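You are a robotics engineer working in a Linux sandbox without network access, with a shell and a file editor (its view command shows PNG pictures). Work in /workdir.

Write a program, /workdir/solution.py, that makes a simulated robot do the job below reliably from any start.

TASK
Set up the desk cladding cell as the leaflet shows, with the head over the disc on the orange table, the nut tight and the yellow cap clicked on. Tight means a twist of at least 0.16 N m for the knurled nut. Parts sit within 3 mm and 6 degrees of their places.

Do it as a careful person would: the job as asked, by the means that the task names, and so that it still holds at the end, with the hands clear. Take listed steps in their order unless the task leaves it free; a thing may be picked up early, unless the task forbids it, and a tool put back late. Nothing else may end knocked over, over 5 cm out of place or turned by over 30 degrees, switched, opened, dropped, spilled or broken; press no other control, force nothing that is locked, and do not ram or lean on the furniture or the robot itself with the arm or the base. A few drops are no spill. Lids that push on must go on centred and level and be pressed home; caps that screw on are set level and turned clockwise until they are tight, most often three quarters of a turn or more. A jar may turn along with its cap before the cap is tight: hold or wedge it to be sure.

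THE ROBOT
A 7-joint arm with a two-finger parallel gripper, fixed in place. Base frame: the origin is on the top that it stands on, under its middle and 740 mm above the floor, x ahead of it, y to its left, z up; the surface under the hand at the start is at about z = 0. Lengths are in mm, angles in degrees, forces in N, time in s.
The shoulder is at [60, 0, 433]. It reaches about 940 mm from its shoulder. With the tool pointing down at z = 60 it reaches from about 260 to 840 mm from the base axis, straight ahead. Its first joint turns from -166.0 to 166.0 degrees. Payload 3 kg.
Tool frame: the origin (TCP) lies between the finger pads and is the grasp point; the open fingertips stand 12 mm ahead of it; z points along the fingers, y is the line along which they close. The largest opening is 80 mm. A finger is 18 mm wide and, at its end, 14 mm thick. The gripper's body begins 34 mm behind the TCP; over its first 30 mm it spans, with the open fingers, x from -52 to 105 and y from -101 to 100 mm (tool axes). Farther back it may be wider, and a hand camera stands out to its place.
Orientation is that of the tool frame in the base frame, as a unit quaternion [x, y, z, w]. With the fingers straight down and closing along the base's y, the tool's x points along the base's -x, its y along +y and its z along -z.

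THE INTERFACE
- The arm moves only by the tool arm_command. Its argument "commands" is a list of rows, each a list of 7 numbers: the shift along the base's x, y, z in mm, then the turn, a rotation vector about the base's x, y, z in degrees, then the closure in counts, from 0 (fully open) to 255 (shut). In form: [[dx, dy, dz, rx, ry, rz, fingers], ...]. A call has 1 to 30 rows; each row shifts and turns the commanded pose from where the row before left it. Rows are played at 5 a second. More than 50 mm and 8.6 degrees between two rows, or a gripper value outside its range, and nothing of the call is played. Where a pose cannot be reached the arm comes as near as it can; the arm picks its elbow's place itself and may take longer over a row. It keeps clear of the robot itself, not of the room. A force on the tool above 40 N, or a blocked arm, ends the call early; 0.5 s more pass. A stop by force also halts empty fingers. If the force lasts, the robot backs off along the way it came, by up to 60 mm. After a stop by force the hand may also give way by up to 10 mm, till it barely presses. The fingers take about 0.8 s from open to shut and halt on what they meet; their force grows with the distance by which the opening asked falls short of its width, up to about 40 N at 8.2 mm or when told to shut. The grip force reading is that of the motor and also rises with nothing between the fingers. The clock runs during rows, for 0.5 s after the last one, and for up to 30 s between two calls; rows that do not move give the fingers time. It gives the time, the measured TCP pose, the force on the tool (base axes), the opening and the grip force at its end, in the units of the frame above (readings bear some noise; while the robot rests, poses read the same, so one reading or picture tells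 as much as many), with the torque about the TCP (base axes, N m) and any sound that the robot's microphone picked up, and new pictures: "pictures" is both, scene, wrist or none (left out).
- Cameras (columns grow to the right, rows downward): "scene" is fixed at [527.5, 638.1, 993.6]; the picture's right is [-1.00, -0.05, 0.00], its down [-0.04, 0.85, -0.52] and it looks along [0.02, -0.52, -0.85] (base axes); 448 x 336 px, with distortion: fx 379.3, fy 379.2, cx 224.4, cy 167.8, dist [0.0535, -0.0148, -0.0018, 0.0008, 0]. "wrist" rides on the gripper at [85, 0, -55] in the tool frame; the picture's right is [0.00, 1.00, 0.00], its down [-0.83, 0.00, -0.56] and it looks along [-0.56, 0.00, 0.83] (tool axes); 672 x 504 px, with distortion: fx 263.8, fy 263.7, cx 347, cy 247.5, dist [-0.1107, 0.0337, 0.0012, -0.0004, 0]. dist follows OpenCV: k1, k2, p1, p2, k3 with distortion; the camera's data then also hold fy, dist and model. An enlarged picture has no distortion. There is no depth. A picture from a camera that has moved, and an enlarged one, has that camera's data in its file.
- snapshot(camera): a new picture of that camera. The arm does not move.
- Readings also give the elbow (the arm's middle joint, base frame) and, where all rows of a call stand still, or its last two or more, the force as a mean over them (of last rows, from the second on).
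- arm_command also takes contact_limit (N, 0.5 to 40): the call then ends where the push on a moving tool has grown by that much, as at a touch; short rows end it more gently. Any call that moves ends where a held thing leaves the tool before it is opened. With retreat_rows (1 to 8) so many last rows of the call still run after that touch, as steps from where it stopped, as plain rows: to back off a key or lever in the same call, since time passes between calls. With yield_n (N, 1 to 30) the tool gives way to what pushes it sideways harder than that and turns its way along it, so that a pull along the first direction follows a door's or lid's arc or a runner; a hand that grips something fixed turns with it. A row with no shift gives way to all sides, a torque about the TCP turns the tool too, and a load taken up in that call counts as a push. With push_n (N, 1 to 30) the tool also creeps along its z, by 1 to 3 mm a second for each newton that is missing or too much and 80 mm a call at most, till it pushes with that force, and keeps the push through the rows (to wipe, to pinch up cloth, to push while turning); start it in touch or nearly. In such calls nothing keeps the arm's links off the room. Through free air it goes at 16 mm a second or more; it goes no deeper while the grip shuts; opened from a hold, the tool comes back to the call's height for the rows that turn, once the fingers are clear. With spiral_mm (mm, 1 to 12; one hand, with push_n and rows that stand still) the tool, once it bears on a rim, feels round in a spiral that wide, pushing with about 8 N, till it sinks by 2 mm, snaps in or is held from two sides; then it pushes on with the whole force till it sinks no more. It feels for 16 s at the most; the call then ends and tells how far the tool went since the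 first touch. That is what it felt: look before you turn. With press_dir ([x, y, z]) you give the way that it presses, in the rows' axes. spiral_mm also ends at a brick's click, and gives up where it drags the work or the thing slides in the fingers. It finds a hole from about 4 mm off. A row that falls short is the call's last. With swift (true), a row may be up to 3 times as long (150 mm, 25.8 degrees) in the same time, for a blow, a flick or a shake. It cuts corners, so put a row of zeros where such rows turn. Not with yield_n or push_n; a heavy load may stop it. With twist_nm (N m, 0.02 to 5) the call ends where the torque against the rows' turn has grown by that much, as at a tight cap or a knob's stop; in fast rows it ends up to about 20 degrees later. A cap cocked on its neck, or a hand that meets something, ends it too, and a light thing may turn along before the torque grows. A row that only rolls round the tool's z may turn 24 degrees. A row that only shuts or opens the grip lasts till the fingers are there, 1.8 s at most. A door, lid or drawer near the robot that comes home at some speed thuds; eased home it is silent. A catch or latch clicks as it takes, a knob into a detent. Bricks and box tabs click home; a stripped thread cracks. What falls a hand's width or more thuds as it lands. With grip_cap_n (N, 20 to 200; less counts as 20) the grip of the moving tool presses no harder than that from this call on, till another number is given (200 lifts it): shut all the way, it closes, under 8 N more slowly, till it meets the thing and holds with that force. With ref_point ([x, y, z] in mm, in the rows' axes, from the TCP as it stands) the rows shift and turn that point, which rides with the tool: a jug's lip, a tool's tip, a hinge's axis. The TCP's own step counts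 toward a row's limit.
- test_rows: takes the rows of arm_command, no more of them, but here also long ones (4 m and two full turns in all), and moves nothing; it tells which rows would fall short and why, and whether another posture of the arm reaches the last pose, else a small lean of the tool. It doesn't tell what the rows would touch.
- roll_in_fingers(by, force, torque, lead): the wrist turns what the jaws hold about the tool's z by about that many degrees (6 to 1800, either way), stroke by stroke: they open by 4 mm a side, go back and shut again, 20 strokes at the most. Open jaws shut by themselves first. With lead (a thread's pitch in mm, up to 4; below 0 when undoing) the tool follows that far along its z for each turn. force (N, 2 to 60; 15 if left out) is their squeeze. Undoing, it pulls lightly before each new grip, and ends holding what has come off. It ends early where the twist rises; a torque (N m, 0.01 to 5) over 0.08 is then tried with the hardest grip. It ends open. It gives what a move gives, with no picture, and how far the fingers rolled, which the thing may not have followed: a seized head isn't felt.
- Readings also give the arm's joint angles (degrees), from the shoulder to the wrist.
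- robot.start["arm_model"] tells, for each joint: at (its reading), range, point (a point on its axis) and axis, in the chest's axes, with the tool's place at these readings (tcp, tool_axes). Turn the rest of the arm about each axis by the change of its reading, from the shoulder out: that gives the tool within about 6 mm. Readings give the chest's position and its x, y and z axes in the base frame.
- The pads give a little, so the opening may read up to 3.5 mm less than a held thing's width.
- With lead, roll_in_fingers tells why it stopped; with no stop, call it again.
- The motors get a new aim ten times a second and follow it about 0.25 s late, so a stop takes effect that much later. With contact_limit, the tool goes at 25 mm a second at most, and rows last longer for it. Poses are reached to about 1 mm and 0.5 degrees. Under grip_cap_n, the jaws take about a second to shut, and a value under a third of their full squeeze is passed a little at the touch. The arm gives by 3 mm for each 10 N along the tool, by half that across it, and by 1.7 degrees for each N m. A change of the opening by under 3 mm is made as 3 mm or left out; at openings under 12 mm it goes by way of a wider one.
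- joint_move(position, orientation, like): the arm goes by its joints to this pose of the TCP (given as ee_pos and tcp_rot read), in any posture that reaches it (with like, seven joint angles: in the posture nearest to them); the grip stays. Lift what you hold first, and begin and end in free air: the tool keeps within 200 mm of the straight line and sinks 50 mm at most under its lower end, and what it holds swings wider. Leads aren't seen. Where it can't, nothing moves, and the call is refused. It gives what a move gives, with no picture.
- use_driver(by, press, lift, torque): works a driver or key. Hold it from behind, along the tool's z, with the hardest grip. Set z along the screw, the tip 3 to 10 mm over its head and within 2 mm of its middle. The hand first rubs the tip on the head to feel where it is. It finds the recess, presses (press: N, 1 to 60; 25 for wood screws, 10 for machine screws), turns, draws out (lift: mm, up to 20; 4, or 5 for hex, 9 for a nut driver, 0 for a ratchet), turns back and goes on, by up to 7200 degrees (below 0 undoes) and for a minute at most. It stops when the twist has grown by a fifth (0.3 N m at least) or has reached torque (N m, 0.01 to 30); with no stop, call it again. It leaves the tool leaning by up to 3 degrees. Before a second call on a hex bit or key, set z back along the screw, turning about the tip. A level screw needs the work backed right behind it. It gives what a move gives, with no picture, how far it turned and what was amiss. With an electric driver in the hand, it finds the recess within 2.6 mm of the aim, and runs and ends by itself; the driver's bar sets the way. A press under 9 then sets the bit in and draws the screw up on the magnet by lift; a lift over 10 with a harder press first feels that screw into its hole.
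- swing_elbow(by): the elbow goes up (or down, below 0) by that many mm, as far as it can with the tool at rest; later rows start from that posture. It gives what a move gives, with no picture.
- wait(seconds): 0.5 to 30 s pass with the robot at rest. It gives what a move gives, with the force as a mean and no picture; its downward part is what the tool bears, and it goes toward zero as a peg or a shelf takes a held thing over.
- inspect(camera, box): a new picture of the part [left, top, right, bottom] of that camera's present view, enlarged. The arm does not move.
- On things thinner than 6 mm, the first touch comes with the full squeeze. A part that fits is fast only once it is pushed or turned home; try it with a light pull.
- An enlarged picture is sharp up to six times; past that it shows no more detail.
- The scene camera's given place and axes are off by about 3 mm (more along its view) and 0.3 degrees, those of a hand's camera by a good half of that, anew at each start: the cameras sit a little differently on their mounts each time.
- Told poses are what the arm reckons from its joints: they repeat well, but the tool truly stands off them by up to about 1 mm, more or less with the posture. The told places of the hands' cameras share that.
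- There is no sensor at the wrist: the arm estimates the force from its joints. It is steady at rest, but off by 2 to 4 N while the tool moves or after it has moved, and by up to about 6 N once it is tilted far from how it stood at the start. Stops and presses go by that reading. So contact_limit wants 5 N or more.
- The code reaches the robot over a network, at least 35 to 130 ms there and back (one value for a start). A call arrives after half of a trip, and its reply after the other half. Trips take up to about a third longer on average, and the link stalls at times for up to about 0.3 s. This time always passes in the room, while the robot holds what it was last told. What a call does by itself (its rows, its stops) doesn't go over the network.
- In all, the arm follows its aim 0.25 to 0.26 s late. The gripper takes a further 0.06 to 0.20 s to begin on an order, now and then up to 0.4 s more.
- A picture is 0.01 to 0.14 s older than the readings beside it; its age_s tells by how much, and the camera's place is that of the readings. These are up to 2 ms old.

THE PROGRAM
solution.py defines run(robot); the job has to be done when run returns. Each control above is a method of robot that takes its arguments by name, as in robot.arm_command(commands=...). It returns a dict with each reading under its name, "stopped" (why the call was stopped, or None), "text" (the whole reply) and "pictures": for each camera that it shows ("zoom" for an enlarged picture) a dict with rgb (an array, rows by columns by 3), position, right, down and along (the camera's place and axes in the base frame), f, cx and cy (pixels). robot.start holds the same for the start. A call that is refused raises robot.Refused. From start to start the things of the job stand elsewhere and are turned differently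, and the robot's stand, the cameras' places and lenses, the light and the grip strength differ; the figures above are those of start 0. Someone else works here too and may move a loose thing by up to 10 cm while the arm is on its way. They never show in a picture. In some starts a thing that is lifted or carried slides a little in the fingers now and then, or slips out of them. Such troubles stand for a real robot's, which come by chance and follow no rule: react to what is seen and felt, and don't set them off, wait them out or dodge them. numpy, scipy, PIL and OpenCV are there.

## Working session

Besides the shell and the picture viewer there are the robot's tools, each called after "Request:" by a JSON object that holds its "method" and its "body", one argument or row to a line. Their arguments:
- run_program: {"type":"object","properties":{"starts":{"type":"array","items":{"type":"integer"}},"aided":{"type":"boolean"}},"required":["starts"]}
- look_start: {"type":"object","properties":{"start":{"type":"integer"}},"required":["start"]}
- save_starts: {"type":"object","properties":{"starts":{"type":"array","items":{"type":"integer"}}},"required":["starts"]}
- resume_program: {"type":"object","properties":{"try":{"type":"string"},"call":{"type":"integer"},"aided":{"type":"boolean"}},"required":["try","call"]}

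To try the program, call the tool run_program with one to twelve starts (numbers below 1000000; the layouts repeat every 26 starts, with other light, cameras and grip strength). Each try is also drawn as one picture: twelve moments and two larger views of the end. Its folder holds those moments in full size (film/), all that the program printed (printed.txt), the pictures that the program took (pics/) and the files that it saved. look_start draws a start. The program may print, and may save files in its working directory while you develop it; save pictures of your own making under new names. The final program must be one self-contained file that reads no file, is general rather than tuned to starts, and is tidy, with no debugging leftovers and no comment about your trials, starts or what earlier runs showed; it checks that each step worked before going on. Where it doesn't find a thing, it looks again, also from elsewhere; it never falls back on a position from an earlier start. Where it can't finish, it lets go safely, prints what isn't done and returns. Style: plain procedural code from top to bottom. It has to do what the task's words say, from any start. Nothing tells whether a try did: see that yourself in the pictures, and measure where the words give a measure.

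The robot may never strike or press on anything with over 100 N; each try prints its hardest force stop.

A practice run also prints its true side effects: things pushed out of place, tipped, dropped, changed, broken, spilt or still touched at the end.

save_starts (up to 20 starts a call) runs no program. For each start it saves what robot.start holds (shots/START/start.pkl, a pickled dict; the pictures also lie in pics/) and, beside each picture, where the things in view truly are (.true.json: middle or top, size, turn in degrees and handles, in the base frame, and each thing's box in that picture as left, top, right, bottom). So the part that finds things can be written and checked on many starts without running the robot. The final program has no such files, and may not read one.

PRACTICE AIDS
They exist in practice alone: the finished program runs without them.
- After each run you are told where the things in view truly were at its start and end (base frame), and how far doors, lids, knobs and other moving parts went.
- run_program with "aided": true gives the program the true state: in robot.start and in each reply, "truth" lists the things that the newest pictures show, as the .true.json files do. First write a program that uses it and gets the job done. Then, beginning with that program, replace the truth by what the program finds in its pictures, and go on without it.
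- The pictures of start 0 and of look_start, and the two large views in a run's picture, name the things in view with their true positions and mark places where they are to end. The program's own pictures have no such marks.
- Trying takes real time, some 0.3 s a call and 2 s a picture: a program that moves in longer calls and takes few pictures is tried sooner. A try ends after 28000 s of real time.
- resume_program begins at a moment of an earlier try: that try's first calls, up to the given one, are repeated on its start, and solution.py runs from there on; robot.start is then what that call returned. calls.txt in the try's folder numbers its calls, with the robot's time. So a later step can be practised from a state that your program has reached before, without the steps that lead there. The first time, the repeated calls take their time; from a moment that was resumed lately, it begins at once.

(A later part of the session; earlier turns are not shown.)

View /workdir/runs/051_start158/film.png

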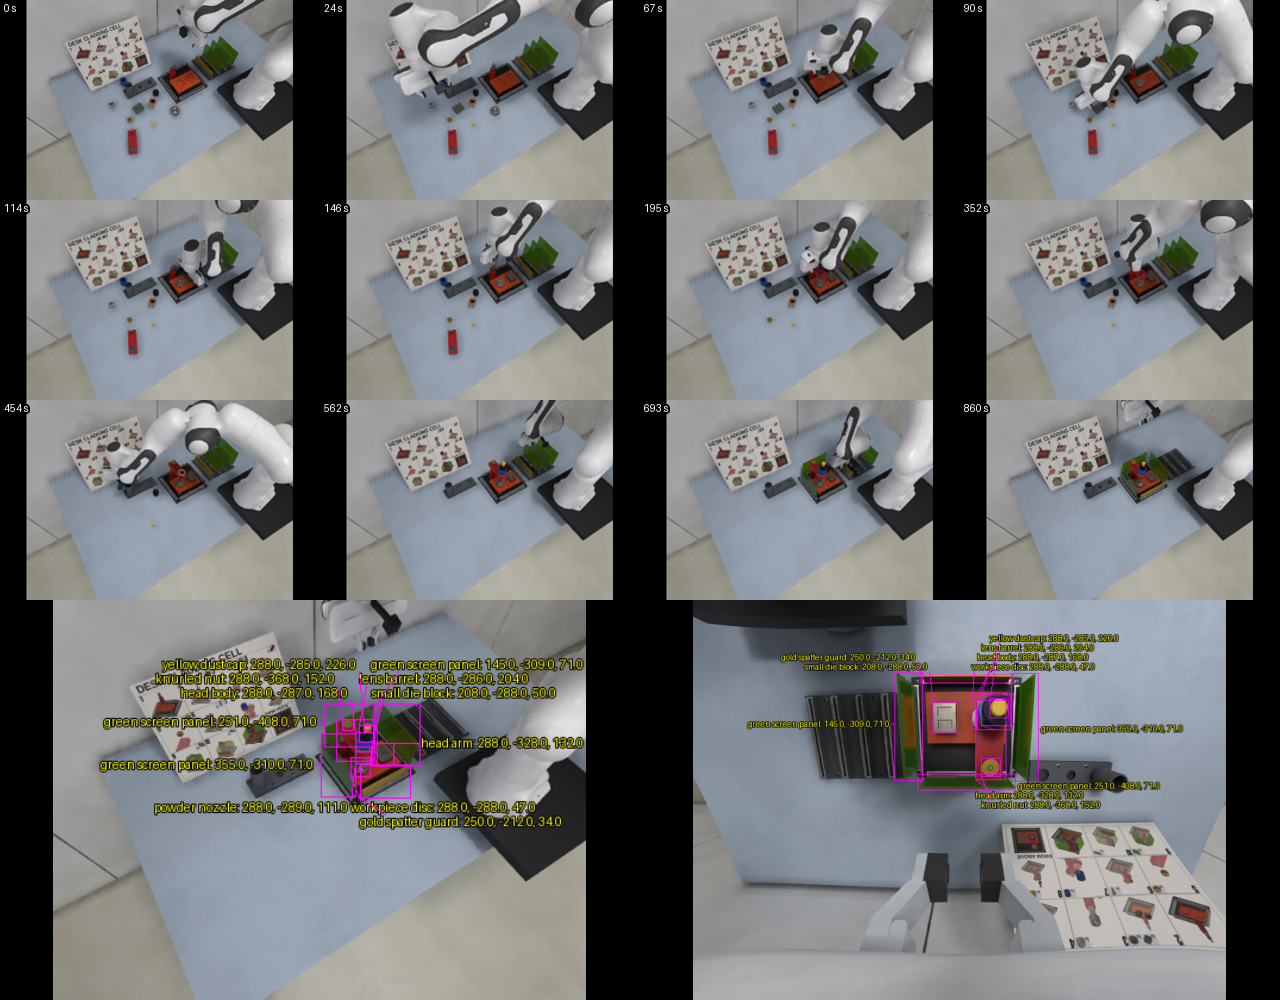

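```bash
cd /workdir && cat src/70_handling.py
```

```text
# ---------------------------------------------------------------- measuring close up

def mismatch(name, T, other):
    """How far apart a part's middle is in two poses, and by how much it is turned."""
    centre = middle(SHAPES[name])
    return np.linalg.norm(apply(T, centre) - apply(other, centre)), np.linalg.norm(rotation_between(alike(name, T, other), other))


def sits_on(name, seat):
    """Whether a part is in a seat. It can't be too deep, so that much of the measure is left out."""
    place = seat_pose(seat)
    shift, tilt = mismatch(name, lifted(S.things[name], np.clip((place - S.things[name])[2, 3], 0, 3)), place)
    log("seated", name, shift, tilt, dbg_true(name, S.things[name]))  #DBG
    return shift < (2.5 if name in SHEETS else 3) and tilt < (1.6 if name in PANELS else 4)


def update(name, T):
    """Notes a thing's pose. What is fixed to it or sits on it goes along."""
    change, group = T @ np.linalg.inv(S.things[name]), list(FIXED) if name in FIXED else [name]
    for other, seat in S.seated.items():
        group += [other] * (seat.host in group)
    for other in group:
        S.things[other] = change @ S.things[other]


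def levelled(T, centre):
    """The pose set upright by a turn about a point."""
    return pose(centre, swing(T[:3, 2], Z)) @ pose(-centre) @ T


def forget(name):
    S.things.pop(name, None)
    S.seated.pop(name, None)


def measure_host(seat, views):
    """Refines the pose of the thing that a seat is on."""
    guesses, lean = [S.things[seat.host]], 1
    if seat.host in FIXED:
        near, frame = np.arange(-5, 6), pose(apply(S.cell, middle(SHAPES[seat.host])))
        guesses, lean = [S.cell] + scan(seat.host, S.cell, views, frame, [near, near, 0, 0, 0, (-0.6, 0, 0.6)]), 0.3
    results = [fit(seat.host, guess, views, [4, 4, 0.7, lean, lean, 2], 2 if k else 4) for k, guess in enumerate(guesses)]
    result = max(results, key=lambda other: other.share + 0.015 * (other is results[0]))
    log("host", seat.host, "share", result.share, "moved", (result.T @ seat.at)[:3, 3] - seat_pose(seat)[:3, 3], rotation_between(S.things[seat.host], result.T))  #DBG
    if result.share > 0.3:
        update(seat.host, levelled(result.T, apply(result.T @ seat.at, Z * seat.depth)))


def measure_held(views):
    """Refines how the held part sits in the fingers, where it may have slid and turned."""
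    name, before, tool = S.held, S.in_hand, views[0].tool

    def refined(guess):
        return fit(name, guess, views, [2, 0.3, 1.5, 0.3, 0.8 if name in SHEETS else 2, 0.3], 3, tool[:3, :3], 0.05)

    results = [refined(tool @ before)]
    if name in SHEETS or min(results[0].share, results[0].newest) < 0.55:
        leans = np.arange(-20, 21) * min(60 / radius(SHAPES[name]), 1.5)
        sideways, outward = (7.5, 23) if results[0].share > 0.4 else (21, 40)
        spans = np.arange(-sideways, sideways + 1, 1.5), 0, np.arange(-7.5, outward, 1.5), 0, leans, 0
        results += map(refined, scan(name, tool @ before, views, tool @ pose(PAD * Z), spans))
    result = max(results, key=lambda other: other.share + 0.08 * (other is results[0]))
    S.in_hand = pose(X * GLINT.get(name, 0)) @ np.linalg.inv(tool) @ result.T
    log("held", name, "share", result.share, len(results), "moved", apply(S.in_hand, middle(SHAPES[name])) - apply(before, middle(SHAPES[name])), rotation_between(before, S.in_hand), "first", results[0].share, results[0].newest, dbg_true(name, result.T))  #DBG
    views[0].in_front[name] = SHAPES[name], result.T
    if max(mismatch(name, S.in_hand, before)) > 4:
        raise Trouble(f"the {name} has slid in the fingers")


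def right_way_round(name, view):
    """Upends the noted pose of a part if the end that the view shows is not the one that it was taken for."""
    mark, T = f"mark of {name}", S.things[name]
    for marked, plain in ((T, upended(name, T)), (upended(name, T), T)) if name in MARKS else ():
        centre = apply(marked, middle(SHAPES[mark]))
        facing = angle(centre - apply(marked, middle(SHAPES[name])), view.T[:3, 3] - centre) < 65
        if facing and len(edges_in_view(view, mark, marked)[0]) > 35:
            share = fit(mark, marked, [view], [0.3] * 6, 1.5).share
            log("mark", name, share, marked is T)  #DBG
            S.things[name] = marked if share > 0.25 else plain


def measure_part(name, views):
    """Adds a close view of a part and refines its pose; a part that is not there is forgotten."""
    before = S.things[name]
    views.append(close_up(outline(name, before), 12))
    edge_on = name in SHEETS and abs(before[2, 1]) < 0.3
    doubt = [0.15, 3, 0.1, 1.5, 0.03, 1] if edge_on else [5, 5, 1.5, 1.5, 1.5, 3]
    result = fit(name, before, views, doubt, 5, before[:3, :3] if edge_on else np.eye(3))
    if name == "nut":
        results = [fit(name, guess, views, doubt, reach) for guess in (before, upended(name, before)) for reach in (5, 10)]
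        result = max(results, key=lambda other: other.surplus)
    if not edge_on:
        cocked = fit(name, result.T, views, [5, 5, 3, 5, 5, 3], 5)
        log("   cocked", round(float(cocked.share - result.share), 2), rotation_between(result.T, cocked.T))  #DBG
        result = cocked if cocked.share > result.share + 0.04 else result
    if result.newest < 0.45 and not edge_on:
        results = [fit(name, lifted(before, rise), views[-1:], [10, 10, 5, 3, 3, 8], 12) for rise in (0, 6, -6)]
        result = max(result, *results, key=lambda other: other.newest)
    log("part", name, "share", result.share, result.newest, "moved", apply(result.T, middle(SHAPES[name])) - apply(before, middle(SHAPES[name])), rotation_between(before, result.T))  #DBG
    if result.newest < (0.2 if name in SHEETS else 0.35):
        forget(name)
        raise Trouble(f"the {name} is not where it was")
    S.things[name] = result.T
    right_way_round(name, views[-1])


# ---------------------------------------------------------------- taking and putting

def come_over(tool, joints):
    travel(tool, inverse(tool[None], joints[None])[0][0], height_map())


def feel_down(tool, force):
    """Goes slowly to a pose till something pushes back."""
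    return play(steps_between(S.aim, tool, 1.5), contact_limit=force)


def take(move):
    name, planned = move.name, S.things[move.name]

    def tool(height):
        return lifted(S.things[name] @ move.source.stance @ move.hold, height)

    askew = 25 * abs(tool(0)[2, 1])
    set_jaws(move.width + JAW_ROOM + askew)
    come_over(tool(70), move.source.joints)
    views = []
    for height in 30, 0:
        measure_part(name, views)
        if max(mismatch(name, S.things[name], planned)) > 5:
            raise Trouble(f"the {name} lies a little differently")
        goal = tool(max(height, min((planned - S.things[name])[2, 3], 2)))
        play(steps_between(S.aim, goal, 25), contact_limit=9)
        if max(off_by(goal)) > 2.5:
            raise Trouble(f"something is in the way of the fingers at the {name}")
    if name in SHEETS and move.width > 10:
        feel_down(tool(-6), 7)
    set_jaws(0)
    log("grip", name, move.width, S.opening, S.force)  #DBG
    if not -4.5 < S.opening - move.width < 2 + askew or S.opening < 1.5:
        set_jaws(move.width + JAW_ROOM + askew)
        forget(name)
        raise Trouble(f"the fingers did not get hold of the {name}")
    miss = np.linalg.inv(S.tool) @ tool(0)
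    S.in_hand = nudge(np.append(miss[:3, 3], rotation_between(pose(), miss)) * [1, 0, 1, 0, 1, 0]) @ np.linalg.inv(move.hold)
    S.held, S.held_width, S.grasp = name, min(S.opening, move.width), move.grasp
    S.seated.pop(name, None)
    line(lifted(S.aim, move.source.seat.depth + 20), stride=12)


def let_go():
    S.things[S.held], S.held = S.tool @ S.in_hand, None
    set_jaws(S.held_width + JAW_ROOM + 1)
    play(steps_between(S.aim, lifted(S.aim, 60), 15))
    S.aim = S.tool


def line_up(end):
    """Measures the held part and its seat from two heights, and steers the part down to just over the seat's mouth."""
    def stand(height):
        return lifted(seat_pose(end.seat) @ end.stance, end.seat.depth + height)

    come_over(stand(50) @ np.linalg.inv(S.in_hand), end.joints)
    views, trim = [], np.zeros(3)
    for height in 12, 8:
        both = np.concatenate([outline(S.held, S.tool @ S.in_hand), outline(S.held, stand(0))])
        views.append(close_up(both, 22))
        from_afar = close_up(both, 12, "scene")
        if end.seat.host:
            measure_host(end.seat, views)
            register([from_afar], end.seat.host, 1.5)
        measure_held([views[-1], from_afar])
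        line(stand(height) @ np.linalg.inv(S.in_hand), stride=12, contact_limit=9)
    for before, height in (8, 5), (5, 2.5):
        trim += (stand(before) - S.tool @ S.in_hand)[:3, 3] * [0.8, 0.8, 0]
        line(pose(trim) @ stand(height) @ np.linalg.inv(S.in_hand))
    log("   steer", (stand(2.5) - S.tool @ S.in_hand)[:3, 3], trim)  #DBG
    return trim + (stand(2.5) - S.tool @ S.in_hand)[:3, 3] * [0.8, 0.8, 0]


def corner_first(end, trim):
    """Dips one lower corner of a sheet into its slot, slides it to the slot's end, and lets the other corner in."""
    ground, points, ways = height_map(), np.concatenate([skin(HAND, 7), skin(fingers(S.opening), 3)]), []
    for tilt, side in product((5, 3.5, 2), (1, -1)):
        stages = (-4, 2.5 + 1.5 * tilt, tilt), (-4, 0, tilt), (3.5, 0, tilt), (3.5, max(-10, end.drop - end.seat.depth), tilt / 4)
        stands = np.array([pose([side * along, 0, end.seat.depth + rise], turn(Y, side * lean)) for along, rise, lean in stages])
        tools = pose(trim) @ seat_pose(end.seat) @ stands @ end.stance @ np.linalg.inv(S.in_hand)
        if inverse(tools, np.tile(S.joints, (len(tools), 1)))[1].all():
            ways.append((min(headroom(ground.tight, tools, points).min(), 3) + tilt / 3
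                         + np.clip(headroom(ground.wide, tools, points).min(), 0, 8) / 20, tools))
    log("   corner", [round(float(way[0]), 1) for way in ways])  #DBG
    if ways:
        tools = max(ways, key=lambda way: way[0])[1]
        line(tools[0], stride=8)
        for first, last in zip(tools, tools[1:]):
            feel_down(last @ np.linalg.inv(first) @ S.aim, 8)


def lower(end):
    """Lowers the held part into its seat, and feels for the hole if it catches on the rim."""
    trim, sheet = line_up(end), S.held in SHEETS
    goal = lifted(seat_pose(end.seat) @ end.stance, end.drop + LAST_BIT.get(S.held, 0) * (end.seat is SEATS[S.held]))
    if end.drop:
        goal = lifted(goal, np.clip(4 - headroom(height_map().tight, goal[None] @ np.linalg.inv(S.in_hand), skin(HAND, 7))[0], 0, 2.5))

    def caught():
        log("short", (S.tool @ S.in_hand - goal)[:3, 3], S.force)  #DBG
        allowed = 0.56 * (end.seat.depth - end.drop) if sheet else max(min(end.seat.depth - 4.5, 4.5), end.drop)
        return end.seat.host and (S.tool @ S.in_hand - goal)[2, 3] > allowed

    lengthwise = sheet and end.seat.at[2, 2] > 0.9
    if lengthwise:
        corner_first(end, trim)
    bottom = pose(trim - Z * (2 if end.drop == 0 else 0)) @ goal @ np.linalg.inv(S.in_hand)
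    feel_down(bottom, 7)
    if caught():
        feel_down(bottom, 10)
    for _ in range(2):
        if caught() and not lengthwise:
            play([np.zeros(6)] * 5, push_n=10, spiral_mm=3, press_dir=[0, 0, -1])
    check_arrival(S.tool, {"stopped": None})
    if caught():
        raise Trouble(f"the {S.held} does not go in")


def ease_off():
    """Takes back the part of the last move that only pressed."""
    give = (S.tool - S.aim)[:3, 3]
    play(steps_between(S.aim, pose([*give[:2] * (S.held in SHEETS), max(give[2], 0)]) @ S.aim, 5))


def true_up():
    """Shifts the head by the held part, within the play of its joints, so that it comes to rest over the disc."""
    shift = apply(seat_pose(SEATS["disc"]), TOWARD_POST[S.held] * X) - (S.tool @ S.in_hand)[:3, 3]
    play([[*np.clip(shift[:2], -6, 6) / 2, 0, 0, 0, 0]] * 2)
    log("true up", shift, unapply(S.things["cell"], (S.tool @ S.in_hand)[:3, 3]), S.force)  #DBG


def roll(degrees, torque):
    reply = note(S.robot.roll_in_fingers(by=degrees, force=30, torque=torque, lead=1.25))
    S.aim, S.closure = S.tool, closure_for(S.opening)
    return reply["stopped"]


def tighten_nut():
    """Turns the nut down till the twist is past what makes it tight, and then a little harder if the grip allows."""
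    for _ in range(6):
        stop = roll(1800, 0.21)
        if stop:
            break
    tight = "torque asked for" in str(stop)
    if tight:
        roll(90, 0.3)
    return tight


def click_cap():
    """Presses harder step by step, as the arm gives about 3 mm for 10 N, till the cap is heard to snap on."""
    for _ in range(8):
        if "snap" in S.heard or (S.tool - S.aim)[2, 3] > 9 or play([[0, 0, -1, 0, 0, 0]] * 2)["stopped"]:
            break
    return "snap" in S.heard


def look_at_seat(name, seat):
    """Looks from a little way off whether a part is in a seat or on its rim, and tells how well the best pose fits."""
    place, sheet = seat_pose(seat), name in SHEETS
    look_down(place[:3, 3], max(place[2, 3] + 250, 380), height_map(), place[:3, 1] if sheet else None)
    views = [close_up(outline(name, place), 25, camera) for camera in ("wrist", "scene")]
    if sheet:
        measure_host(seat, views[:1])
    register(views[1:], seat.host, 1.5)
    place, heights = seat_pose(seat), np.arange(0, seat.depth + 3, 2)
    if sheet:
        spans = np.arange(-14, 15, 2), 0, heights, np.arange(-8, 8.1, 1), np.arange(-6, 6.1, 1), 0
    else:
        spans = np.arange(-6, 7, 1.5), np.arange(-6, 7, 1.5), heights, 0, 0, 0
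    foot = levelled(place, apply(place, middle(SHAPES[name])))
    foot[2, 3] = outline(name, place)[:, 2].min()
    results = [fit(name, guess, views, [3, 3, 2, 1.5, 1.5, 1.5], 3) for guess in [place] + scan(name, place, views, foot, spans)]
    best = max(results, key=lambda result: result.share + 0.02 * (result is results[0]))
    log("at seat", name, seat.host, [round(float(r.share), 2) for r in results], apply(np.linalg.inv(seat_pose(seat)) @ best.T, middle(SHAPES[name])) - middle(SHAPES[name]), rotation_between(pose(), np.linalg.inv(seat_pose(seat)) @ best.T))  #DBG
    if best.share > 0.45 and (name in PANELS or colour_fits(name, best.T, views[:1])):
        S.things[name] = best.T
        right_way_round(name, views[0])
    else:
        forget(name)


def put(end):
    name, seat, fasten = S.held, end.seat, {"nut": tighten_nut, "cap": click_cap}.get(S.held)
    S.heard = ""
    lower(end)
    if fasten and seat.host:
        if not fasten():
            raise Trouble(f"the {name} does not get fast")
        S.seated[name] = seat
    ease_off()
    if name in TOWARD_POST and seat.host:
        true_up()
    let_go()
    S.things[name] = alike(name, seat_pose(seat), S.things[name])
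    if name in SHEETS and seat.host:
        look_at_seat(name, seat)
    elif name not in S.seated:
        measure_part(name, [])
    if seat.host:
        if name not in S.things or not sits_on(name, seat):
            if name in LOOSE:
                forget(name)
            raise Trouble(f"the {name} does not sit right")
        S.seated[name] = seat


def push(name):
    flat = name in SHEETS and abs(S.things[name][2, 1]) > 0.88
    stroke = flat and plan_drag(name) or plan_push(name) or name in LOOSE and plan_drag(name)
    if not stroke:
        forget(name)
        raise Trouble(f"there is no way to take the {name}")
    set_jaws(stroke.opening)
    come_over(lifted(stroke.start, 70), stroke.joints)
    before = S.things[name]
    measure_part(name, [])
    start, end = pose((S.things[name] - before)[:3, 3] * [1, 1, 0]) @ np.array([stroke.start, stroke.end])
    forget(name)
    if stroke.drags:
        line(lifted(start, 15), contact_limit=9)
        feel_down(lifted(start, -10), 6)
        play(steps_between(start, end, 10), push_n=6, press_dir=[0, 0, -1])
    else:
        line(start, contact_limit=9)
        line(end, contact_limit=12)
        line(pose(8 * unit((start - end)[:3, 3])) @ S.aim)
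    line(lifted(S.aim, 70))
    if stroke.drags:
        look_closer(name, apply(before, middle(SHAPES[name])) + (end - start)[:3, 3])
```

```bash
cd /workdir && cat src/20_things.py
```

```text
# ---------------------------------------------------------------- the kit and the robot's hand
# The cell's frame: origin under the middle of its plate, x toward the post's side, y toward the disc's.

def rail(x, y, foot, along_x):
    def piece(z0, z1, length, width, mouth, cut):
        sizes = (length, width, length, mouth) if along_x else (width, length, mouth, length)
        return box(x, y, foot + z0, foot + z1, *sizes, cut=cut)

    return piece(0, 16, 89.6, 7.4, 7.4, False), piece(0, 12, 86.4, 2.8, 2.8, True), piece(12, 16, 86.4, 2.8, 4.4, True)


RACK_SLOTS = [pose([15, -172 - 56 * i, 6]) for i in range(4)]
TUBE = np.array([100, 312.5, 90.5])
TABLE_AND_POST = (box(-22, 0, 30, 44, 50, 80), rod(-22, 38, 38, 44, 28.7, cut=True), box(-22, -42, 38, 44, 28.7, 22.7, cut=True),
                  rod(58, 38, 8, 16, 22), rod(58, 38, 16, 100, 17), box(58, 38, 100, 141, 8, 8),
                  box(58, 38, 141, 143.5, 8, 8, 6, 6), rod(58, 38, 143.5, 158, 3.95))
SHAPES = {
    "cell": TABLE_AND_POST,
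    "plate": (*TABLE_AND_POST, box(0, 0, 0, 8, 107.5, 116), *rail(98, 0, 8, False), *rail(-98, 0, 8, False),
              *rail(0, 105, 8, True), *rail(0, -105, 8, True)),
    "rack": (box(15, -255.5, 0, 6, 95, 104.3), *(p for T in RACK_SLOTS for p in rail(*T[:3, 3], True))),
    "holder": (box(100, 243, 0, 14, 32, 98), rod(*TUBE[:2], 14, TUBE[2], 21), rod(*TUBE[:2], 14, TUBE[2], 17.2, cut=True),
               rod(100, 176.5, 4, 14, 14.6, cut=True), rod(100, 244.5, 4, 14, 11.6, cut=True)),
    "leaflet": (box(0, 0, 0, 297, 1, 210),),
    "wall": (box(470, 100, 1496, 1500, 50, 900),),
    "stand": (box(-22, 45, 60, 100, 180, 172), rod(60, 0, 100, 500, 72), box(-20, 0, 100, 250, 80, 95),
              rod(-160, 170, 100, 1000, 45)),
    "disc": (rod(0, 0, 0, 18, 27.8),),
    "block": (box(0, 0, 0, 24, 22, 28), box(0, 12, 20, 24, 13.5, 8, cut=True), box(0, -12, 20, 24, 13.5, 8, cut=True)),
    "collar": (rod(0, 0, 0, 22, 17), rod(0, 0, 0, 22, 12, cut=True)),
    "arm": (box(0, 0, 0, 22, 22, 62), box(0, 40, 0, 22, 8.35, 8.35, cut=True), rod(0, -40, 0, 22, 16.5, cut=True)),
    "nut": (rod(0, 0, 0, 4, 10), rod(0, 0, 4, 15, 13.8), rod(0, 0, 0, 15, 4.25, cut=True), rod(0, 0, 0, 3, 5, cut=True)),
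    "nozzle": (rod(0, 0, 0, 52, 4.2, 16), rod(0, 0, 52, 74, 16), rod(0, 0, 74, 86, 20.9), rod(0, 0, 56, 86, 11.9, cut=True)),
    "body": (rod(0, 0, 0, 10, 11), rod(0, 0, 10, 48, 21.9), rod(0, 0, 37, 48, 14.45, cut=True), rod(0, 0, 0, 37, 6.9, cut=True)),
    "lens": (rod(0, 0, 0, 10, 14), rod(0, 0, 10, 35, 18), rod(0, 0, 35, 44, 5.1)),
    "cap": (rod(0, 0, 0, 14.5, 9.5), rod(0, 0, 14.5, 16, 9.5, 8), rod(0, 0, 0, 11, 5.3, cut=True)),
    "guard": (box(0, 0, 0, 52, 85, 1.88),),
}
PANELS = ["panel 1", "panel 2", "panel 3"]
SHAPES.update({name: (box(0, 0, 0, 125, 85, 1.88),) for name in PANELS})
SHEETS = PANELS + ["guard"]
FIXED = ["cell", "plate", "rack", "holder", "wall"]
ROOM = ["stand", "wall"]
ROUND = ["disc", "collar", "nut", "nozzle", "body", "lens", "cap"]
REVERSIBLE = ["collar", "arm", "guard"]
LOOSE = ["disc", "block", "collar", "arm", "nut", "nozzle", "body", "lens", "cap"]

# The hollows by which one end of a part is told from the other.
MARKS = {"disc": (rod(0, 0, 17.9, 18, 17),), "cap": (rod(0, 0, 0, 0.1, 5.6),),
         "block": (box(0, 12, 23.9, 24, 13.5, 8), box(0, -12, 23.9, 24, 13.5, 8))}
SHAPES.update({f"mark of {name}": shape for name, shape in MARKS.items()})

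# The ways a part can rest on the desk, as rotation vectors; upright comes first.
UPRIGHT, ON_SIDE, ON_END, ON_HEAD = (0, 0, 0), (0, 90, 0), (90, 0, 0), (0, 180, 0)
ON_CONE, TIP_UP = (0, 77.3, 0), (0, 102, 0)
RESTS = {"disc": [UPRIGHT, ON_SIDE], "block": [UPRIGHT, ON_HEAD, ON_SIDE, ON_END], "collar": [UPRIGHT, ON_SIDE],
         "arm": [UPRIGHT, ON_SIDE], "nut": [UPRIGHT, ON_SIDE, ON_HEAD], "nozzle": [UPRIGHT, ON_CONE, ON_HEAD],
         "body": [UPRIGHT, ON_SIDE, ON_HEAD], "lens": [UPRIGHT, ON_SIDE], "cap": [UPRIGHT, ON_SIDE, ON_HEAD],
         "guard": [ON_END]}
LEANING = {"nozzle": [ON_SIDE, TIP_UP]}

# Bounds of redness, blueness and brightness against the picture's own, in logarithms.
ANY = -9, 9
COLOURS = {"disc": ((-0.05, 0.25), (-0.25, 0.05), ANY), "block": ((-0.13, 0.15), (-0.2, 0.1), (-1.1, 9)),
           "collar": ((-0.15, 0.08), (-0.08, 0.14), (-0.85, 9)), "arm": ((0.2, 9), (-0.15, 0.25), ANY),
           "nut": ((-0.05, 0.3), (-0.9, -0.1), ANY), "nozzle": ((0.07, 0.5), (-0.5, 0), ANY),
           "body": ((-9, -0.08), (0.17, 9), ANY), "lens": ((-0.18, 0.15), (-0.1, 0.22), (-9, -0.45)),
           "cap": ((-0.05, 0.28), (-9, -0.3), ANY), "guard": ((0.03, 0.57), (-9, -0.42), ANY),
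           "cell": ((0.4, 9), (-9, -0.1), ANY)}

# Glints on their bevelled rims make some parts look farther from the hand's camera than they are.
GLINT = {"block": 0.55, "collar": 0.4}

# Where the pads' middle may hold a part: x, y, z, the turn of the jaws from the part's y, their width, and a cost.
# A rough grip serves only to set the part aside.
ROUGH = 5
GRIPS = {
    "disc": [(0, 0, 17, 0, 55.6, 0), (0, 0, 20.5, 0, 55.6, 0.5)],
    "block": [(0, 0, z, spin, width, cost) for z, cost in ((18, 0), (21.5, 0.3), (12, 1), (25.5, 2))
              for spin, width in ((90, 44), (0, 56))],
    "collar": [(0, 0, 19, 0, 34, 0), (0, 0, 14, 0, 34, 0), (0, 0, 22, 0, 34, 0.8)],
    "arm": [(0, y, z, spin, 44, abs(y - 10) / 25 + (z - 13) / 8) for y in (10, 28, -10, 46, -30) for z in (13, 16, 22)
            for spin in (90, 270)] + [(0, -57.9, 13, spin, 8.2, ROUGH) for spin in (0, 180)],
    "nut": [(0, 0, 11.5, 0, 27.7, 0), (0, 0, 15, 0, 27.7, 0.5), (0, 0, 7.5, 0, 27.7, 0.5)],
    "nozzle": [(0, 0, 85, 0, 41.8, 0), (0, 0, 80, 0, 41.8, 0), (0, 0, 88, 0, 41.8, 0.6), (0, 0, 60, 0, 32, 0)],
    "body": [(0, 0, 36, 0, 43.8, 0), (0, 0, 28, 0, 43.8, 0.2), (0, 0, 44, 0, 43.8, 0.5)],
    "lens": [(0, 0, 27, 0, 36, 0), (0, 0, 23, 0, 36, 0.3), (0, 0, 33, 0, 36, 0.8)],
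    "cap": [(0, 0, 11.5, 0, 19, 0), (0, 0, 15, 0, 19, 0.8), (0, 0, 7.5, 0, 19, 0.8)],
}
GRIPS.update({name: GRIPS[name] + [(x, 0, height, 0, GRIPS[name][0][4], ROUGH if name == "nut" else 2) for x in (-5.5, 5.5)]
              for name, height in (("collar", 19), ("nut", 15), ("cap", 15))})
GRIPS["disc"] += [(x, 0, 15, 0, 55.6, ROUGH) for x in (-10, 10)]
GRIPS["block"] += [(0, y, 18, 90, 44, ROUGH) for y in (-22, 22)]
GRIPS.update({name: GRIPS[name] + [(x, y, top - z, spin, width, ROUGH) for x, y, z, spin, width, _ in GRIPS[name]]
              for name, top in (("disc", 18), ("block", 24), ("nut", 15), ("cap", 16))})
GRIPS.update({name: [(x, 0, SHAPES[name][0][4] - depth, 0, 4, abs(x) / 25 + (18 - depth) / (25 if name in PANELS else 6))
                     for x in range(-70, 71, 10) for depth in (18, 9, 4)] for name in SHEETS})
# Where along its length the fingertips may take a guard that has fallen flat, by its long edges.
EDGE_GRIPS = {"guard": (0, 25, 50, 72)}

# Seats: the thing that takes a part, the part's pose on it, how far it goes in, and from how high it may be let go.
SEATS = {
    "disc": ("cell", pose([-22, 38, 38]), 6, 0), "block": ("cell", pose([-22, -42, 38], turn(Z, 90)), 6, 0),
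    "collar": ("cell", pose([58, 38, 100]), 58, 12), "arm": ("cell", pose([18, 38, 122], turn(Z, -90)), 36, 0),
    "nut": ("cell", pose([58, 38, 144]), 14, 0), "nozzle": ("arm", pose([0, -40, -52]), 74, 9),
    "body": ("nozzle", pose([0, 0, 76]), 10, 0), "lens": ("body", pose([0, 0, 38]), 10, 0),
    "cap": ("lens", pose([0, 0, 35]), 9, 0),
    "panel 1": ("plate", pose([0, 105, 8]), 16, 0), "panel 2": ("plate", pose([98, 0, 8], turn(Z, 90)), 16, 0),
    "panel 3": ("plate", pose([0, -105, 8]), 16, 0), "guard": ("plate", pose([-98, 0, 8], turn(Z, 90)), 16, 12.5),
}
SEATS = {name: Seat(*entry) for name, entry in SEATS.items()}
LAST_BIT = {"nut": 7, "cap": 3}
# The arm sags in its play and the nut drags it round; the head's parts are drawn so far past the disc's middle against that.
TOWARD_POST = {"body": 1.5, "lens": 2, "cap": 3}
IN_TUBE = Seat("holder", pose(TUBE - 74 * Z), 74, 30)
IN_RACK = [Seat("rack", slot, 16, 0) for slot in RACK_SLOTS]
ON_END_IN_RACK = [Seat("rack", slot @ pose([x - 26, 0, 85], turn(Y, 90)), 16, 0) for slot in RACK_SLOTS for x in (-50, 50)]

WOBBLY_NOZZLE = (rod(0, 0, 0, 92, 28),)

PALM = (box(0, 0, -105, -34, 31, 101, 20, 101),)
HAND = PALM + (box(-41, 0, -83, -44, 11, 17), box(90, 0, -82, -46, 17, 13), box(52, 0, -98, -68, 24, 5),
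               rod(0, 0, -165, -105, 45), box(0, -60, -147, -105, 36, 27))
PAD, JAW_ROOM = 3, 11
REGRASP, TIPPING = 4, 100
DOWN = np.diag([-1.0, 1.0, -1.0])


def fingers(opening):
    pieces = (-6, 12, 0, 14.3, 9), (-15, -6, 9, 19, 10), (-24, -15, 14, 24.5, 10.5), (-34, -24, 12, 24.5, 11)
    return tuple(box(0, side * (round(opening) + inner + outer) / 2, z0, z1, width, (outer - inner) / 2)
                 for side in (-1, 1) for z0, z1, inner, outer, width in pieces)
```

```bash
cd /workdir && cat t32.py; cat src/05_debug.py; ls runs | awk -F_ '{print $1}' | uniq -c | tail -30; cat shots/1/pics/*wrist*.true.json | head -c 1500; cat res.py
```

```text
import glob,pickle,re,sys,numpy as np
np.set_printoptions(precision=1,suppress=True,linewidth=200)
rows={}
for d in sorted(sum((glob.glob(f'/workdir/runs/{p}') for p in sys.argv[1:]),[])):
    try: L=[l for l in open(d+'/log.txt') if 'FINAL' in l]
    except OSError: continue
    if not L: continue
    v=sorted(glob.glob(d+'/view*.pkl'))[-1]
    cell=pickle.load(open(v,'rb'))['things']['cell']
    e={}
    for m in re.finditer(r'(disc|block|collar|arm|nut|nozzle|body|lens|cap|panel \d|guard) \[([^\]]*)\] tilt (\d+)',L[0]):
        e[m[1]]=cell[:3,:3].T@np.array(m[2].split(),float)
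    if not all(k in e and np.linalg.norm(e[k])<6 for k in ('nut','collar','arm','nozzle','body','lens','cap')): continue
    ref=np.mean([e[k] for k in ('nut','collar','block','disc') if k in e],0); ref[2]=e['collar'][2]
    print(d.split('/')[-1].ljust(12),*[f"{k} {e[k]-ref} {np.linalg.norm(e[k]-ref):.1f}" for k in ('nozzle','body','lens','cap')])
    for k in e: rows.setdefault(k,[]).append(e[k]-ref)
for k,v in rows.items(): print(k,np.median(v,0),np.mean(v,0),np.std(v,0))
# ---- debugging aids, left out of the final build
import os, pickle, time, sys
np.set_printoptions(precision=2, suppress=True, linewidth=220)
DBG = SimpleNamespace(file=None, t0=time.time(), truth={}, sim=0, n=0, quiet=False, colour=False, save=True)
def log(*a):
    if DBG.quiet: return
    if DBG.file is None: DBG.file = open("log.txt", "w")
    print(f"[{DBG.sim:.0f}s {time.time()-DBG.t0:.0f}r]", *[round(float(x), 2) if isinstance(x, (float, np.floating)) else x for x in a], file=DBG.file, flush=True)
def dbg_reply(r):
    DBG.sim = r["time"]; DBG.n += 1
    odd = [l for l in r["text"].split("\n") if l.split(":")[0] not in ("time", "ee_pos", "tcp_rot", "force", "moment", "opening", "grip_force", "joint angles", "elbow", "chest position", "chest axes", "joints allow a turn about the tool's z of", "mean force", "stops so far")]
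    log("   .", r["ee_pos"], "F", r["force"], "op", r["opening"], r["grip_force"], "q", np.round(r["joint angles"]).astype(int), *odd)
    seen = {}; DBG.latest = r.get("truth", [])
    for t in r.get("truth", []):
        k = t["name"]; seen[k] = seen.get(k, 0) + 1; k += str(seen[k])
        old = DBG.truth.get(k)
        if old and "panel" not in k and (np.linalg.norm(np.subtract(old["centre"], t["centre"])) > 1.5 or abs(old["tilt"] - t["tilt"]) > 1):
            log("      truth", t["name"], t["centre"], "yaw", t["yaw"], "tilt", t["tilt"])
        DBG.truth[k] = t
def dump(name, what):
    pickle.dump(what, open(name + ".pkl", "wb"))


def dbg_view(view):
    if DBG.quiet or not DBG.save: return
    DBG.views = getattr(DBG, "views", 0) + 1
    d = {k: v for k, v in vars(view).items() if k != "soft"}
    d["rgb"] = cv2.imencode(".png", d["rgb"])[1]
    dump(f"view{DBG.views:03d}", dict(view=d, things=dict(S.things), held=S.held, in_hand=getattr(S, "in_hand", None), opening=S.opening, mount_error=S.mount_error, seated={k: tuple(v) for k, v in S.seated.items()}))
    log("      view", DBG.views)


TRUE_NAMES = dict(disc="workpiece", block="die", collar="collar", arm="head arm", nut="nut", nozzle="nozzle", body="body", lens="lens", cap="dust", guard="guard")
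def dbg_true(name, T):
    c = apply(T, middle(SHAPES[name]))
    ts = [t for t in getattr(DBG, "latest", []) if TRUE_NAMES.get(name, "panel") in t["name"]]
    if not ts: return "unseen"
    t = min(ts, key=lambda t: np.linalg.norm(t["centre"] - c))
    return f"TRUE-EST {np.round(t['centre'] - c, 1)} tilt {t['tilt']}/{angle(T[:3, 2], Z):.1f}"
def dbg_final():
    seen = []
    for cam in "scene", "wrist":
        S.robot.snapshot(camera=cam); note(S.robot.wait(seconds=0.5)); seen += DBG.latest
    DBG.latest, ideal, out = seen, dict(S.things), []
    for name, seat in SEATS.items():
        ideal[name] = ideal[seat.host] @ seat.at
        out.append(name + " " + dbg_true(name, ideal[name]).replace("TRUE-EST ", "").split("/")[0])
    log("FINAL", "; ".join(out))
      8 019
      1 020
      8 021
      9 022
      8 023
      8 024
      4 025
      6 026
      1 028
      9 029
      1 030
      6 031
     12 032
     12 033
      1 034
     12 036
      1 037
      1 038
      1 039
      1 040
      8 041
      1 042
     12 043
      1 045
      1 046
     12 047
      1 048
      1 049
     12 050
     12 051
{"time_s": 0.0, "things": [{"name": "workpiece disc", "centre": [106.0, 526.0, 9.0], "size": [56.0, 56.0, 18.0], "yaw": 58.0, "tilt": 0, "foot_top_z": [0.0, 18.0]}, {"name": "small die block", "centre": [166.0, 404.0, 12.0], "size": [44.0, 56.0, 24.0], "yaw": -18.0, "tilt": 0, "foot_top_z": [0.0, 24.0], "box": [288, -13, 344, 39]}, {"name": "height collar", "centre": [271.0, 735.0, 11.0], "size": [34.0, 34.0, 22.0], "yaw": -81.0, "tilt": 0, "foot_top_z": [0.0, 22.0], "box": [530, 94, 564, 123]}, {"name": "head arm", "centre": [259.0, 460.0, 11.0], "size": [44.0, 124.0, 22.0], "yaw": -162.0, "tilt": 0, "foot_top_z": [0.0, 22.0], "box": [311, 59, 409, 123]}, {"name":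 "powder nozzle", "centre": [462.0, 307.0, 43.0], "size": [42.0, 42.0, 86.0], "yaw": 43.0, "tilt": 0, "foot_top_z": [0.0, 86.0], "box": [247, 215, 275, 255]}, {"name": "head body", "centre": [476.0, 436.0, 24.0], "size": [44.0, 44.0, 48.0], "yaw": -37.0, "tilt": 0, "foot_top_z": [0.0, 48.0], "box": [331, 216, 357, 248]}, {"name": "lens barrel", "centre": [380.0, 694.0, 22.0], "size": [36.0, 36.0, 44.0], "yaw": -90.0, "tilt": 0, "foot_top_z": [0.0, 44.0], "box": [488, 166, 518, 194]}, {"name": "green screen panel", "centre": [325.0, -33.0, 69.0], "size": [170.0, 4.0, 125.0], "yaw": 0.0, "tilt": 0, "foot_top_z": [6.0, 131.0], "box": [-1, 177, 36, 232]}, {"name": "green screen panel", "centre": [325.0, -89.0, 69.0], "size": [170.0, 4.0, 125.0], "yaw": 0.0, "tilt": 0, "foot_top_z": [6.0, 131.0]}, {"name": "green screen # usage: res.py RUN VIEW 'code' : builds solution.py that goes on from the state saved with that view
import sys,pickle,base64,subprocess,re,os,textwrap,numpy as np
run,k,code=sys.argv[1],int(sys.argv[2]),sys.argv[3]
d=pickle.load(open(f'runs/{run}/view{k:03d}.pkl','rb')); d.pop('view')
n=int(run.split('start')[1]); st=pickle.load(open(f"shots/{n if os.path.exists(f'shots/{n}') else n%26}/start.pkl",'rb')); st={a:b for a,b in st.items() if a!='truth'}
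for p in st['pictures'].values(): p['rgb']=np.asarray(p['rgb']).shape
scene=None
for j in range(k,0,-1):
    v=pickle.load(open(f'runs/{run}/view{j:03d}.pkl','rb'))['view']
    if v.get('slack'): scene=v['T']; break
if os.path.exists(f'tmp/{run}_scene.npy'): scene=np.load(f'tmp/{run}_scene.npy')
def plain(x):
    return {a:plain(b) for a,b in x.items()} if isinstance(x,dict) else [plain(a) for a in x] if isinstance(x,(list,tuple)) else x.tolist() if hasattr(x,'tolist') else x
open('tmp/extra.py','w').write(f'''

def run(robot):
    TOUR = []
    d, st, scene = {plain(d)!r}, {plain(st)!r}, {plain(scene)!r}
    for p in st["pictures"].values(): p["rgb"] = np.zeros(p["rgb"], np.uint8)
    begin(SimpleNamespace(start=st)); S.robot = robot; note(robot.wait(seconds=0.5)); S.aim = S.tool
    S.closure = closure_for(S.opening); S.cameras["scene"].T = np.array(scene)
    S.things = {{k: np.array(T) for k, T in d["things"].items()}}; S.cell = S.things["cell"]; S.tour = TOUR; S.mount_error = np.array(d["mount_error"])
    S.seated = {{k: next(o for o in list(SEATS.values()) + IN_RACK + [IN_TUBE] if o.host == s[0] and np.allclose(o.at, s[1])) for k, s in d["seated"].items()}}
    globals()["repeat_tour"] = tour_of_desk
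    try:
{textwrap.indent(code,' '*8)}
    except Trouble as trouble:
        print("Gave up:", trouble)
    withdraw()
    dbg_final()
''')
subprocess.run(['python3','build.py','tmp/extra.py'])
t=None
for l in open(f'runs/{run}/log.txt'):
    if re.search(rf'\bview {k}$',l.strip()): t=int(re.match(r'\[(\d+)s',l)[1])
print([l.strip() for l in open(f'runs/{run}/calls.txt') if re.match(r'\d+ [\d.]+ s',l) and abs(float(l.split()[1])-t)<1.2])
```

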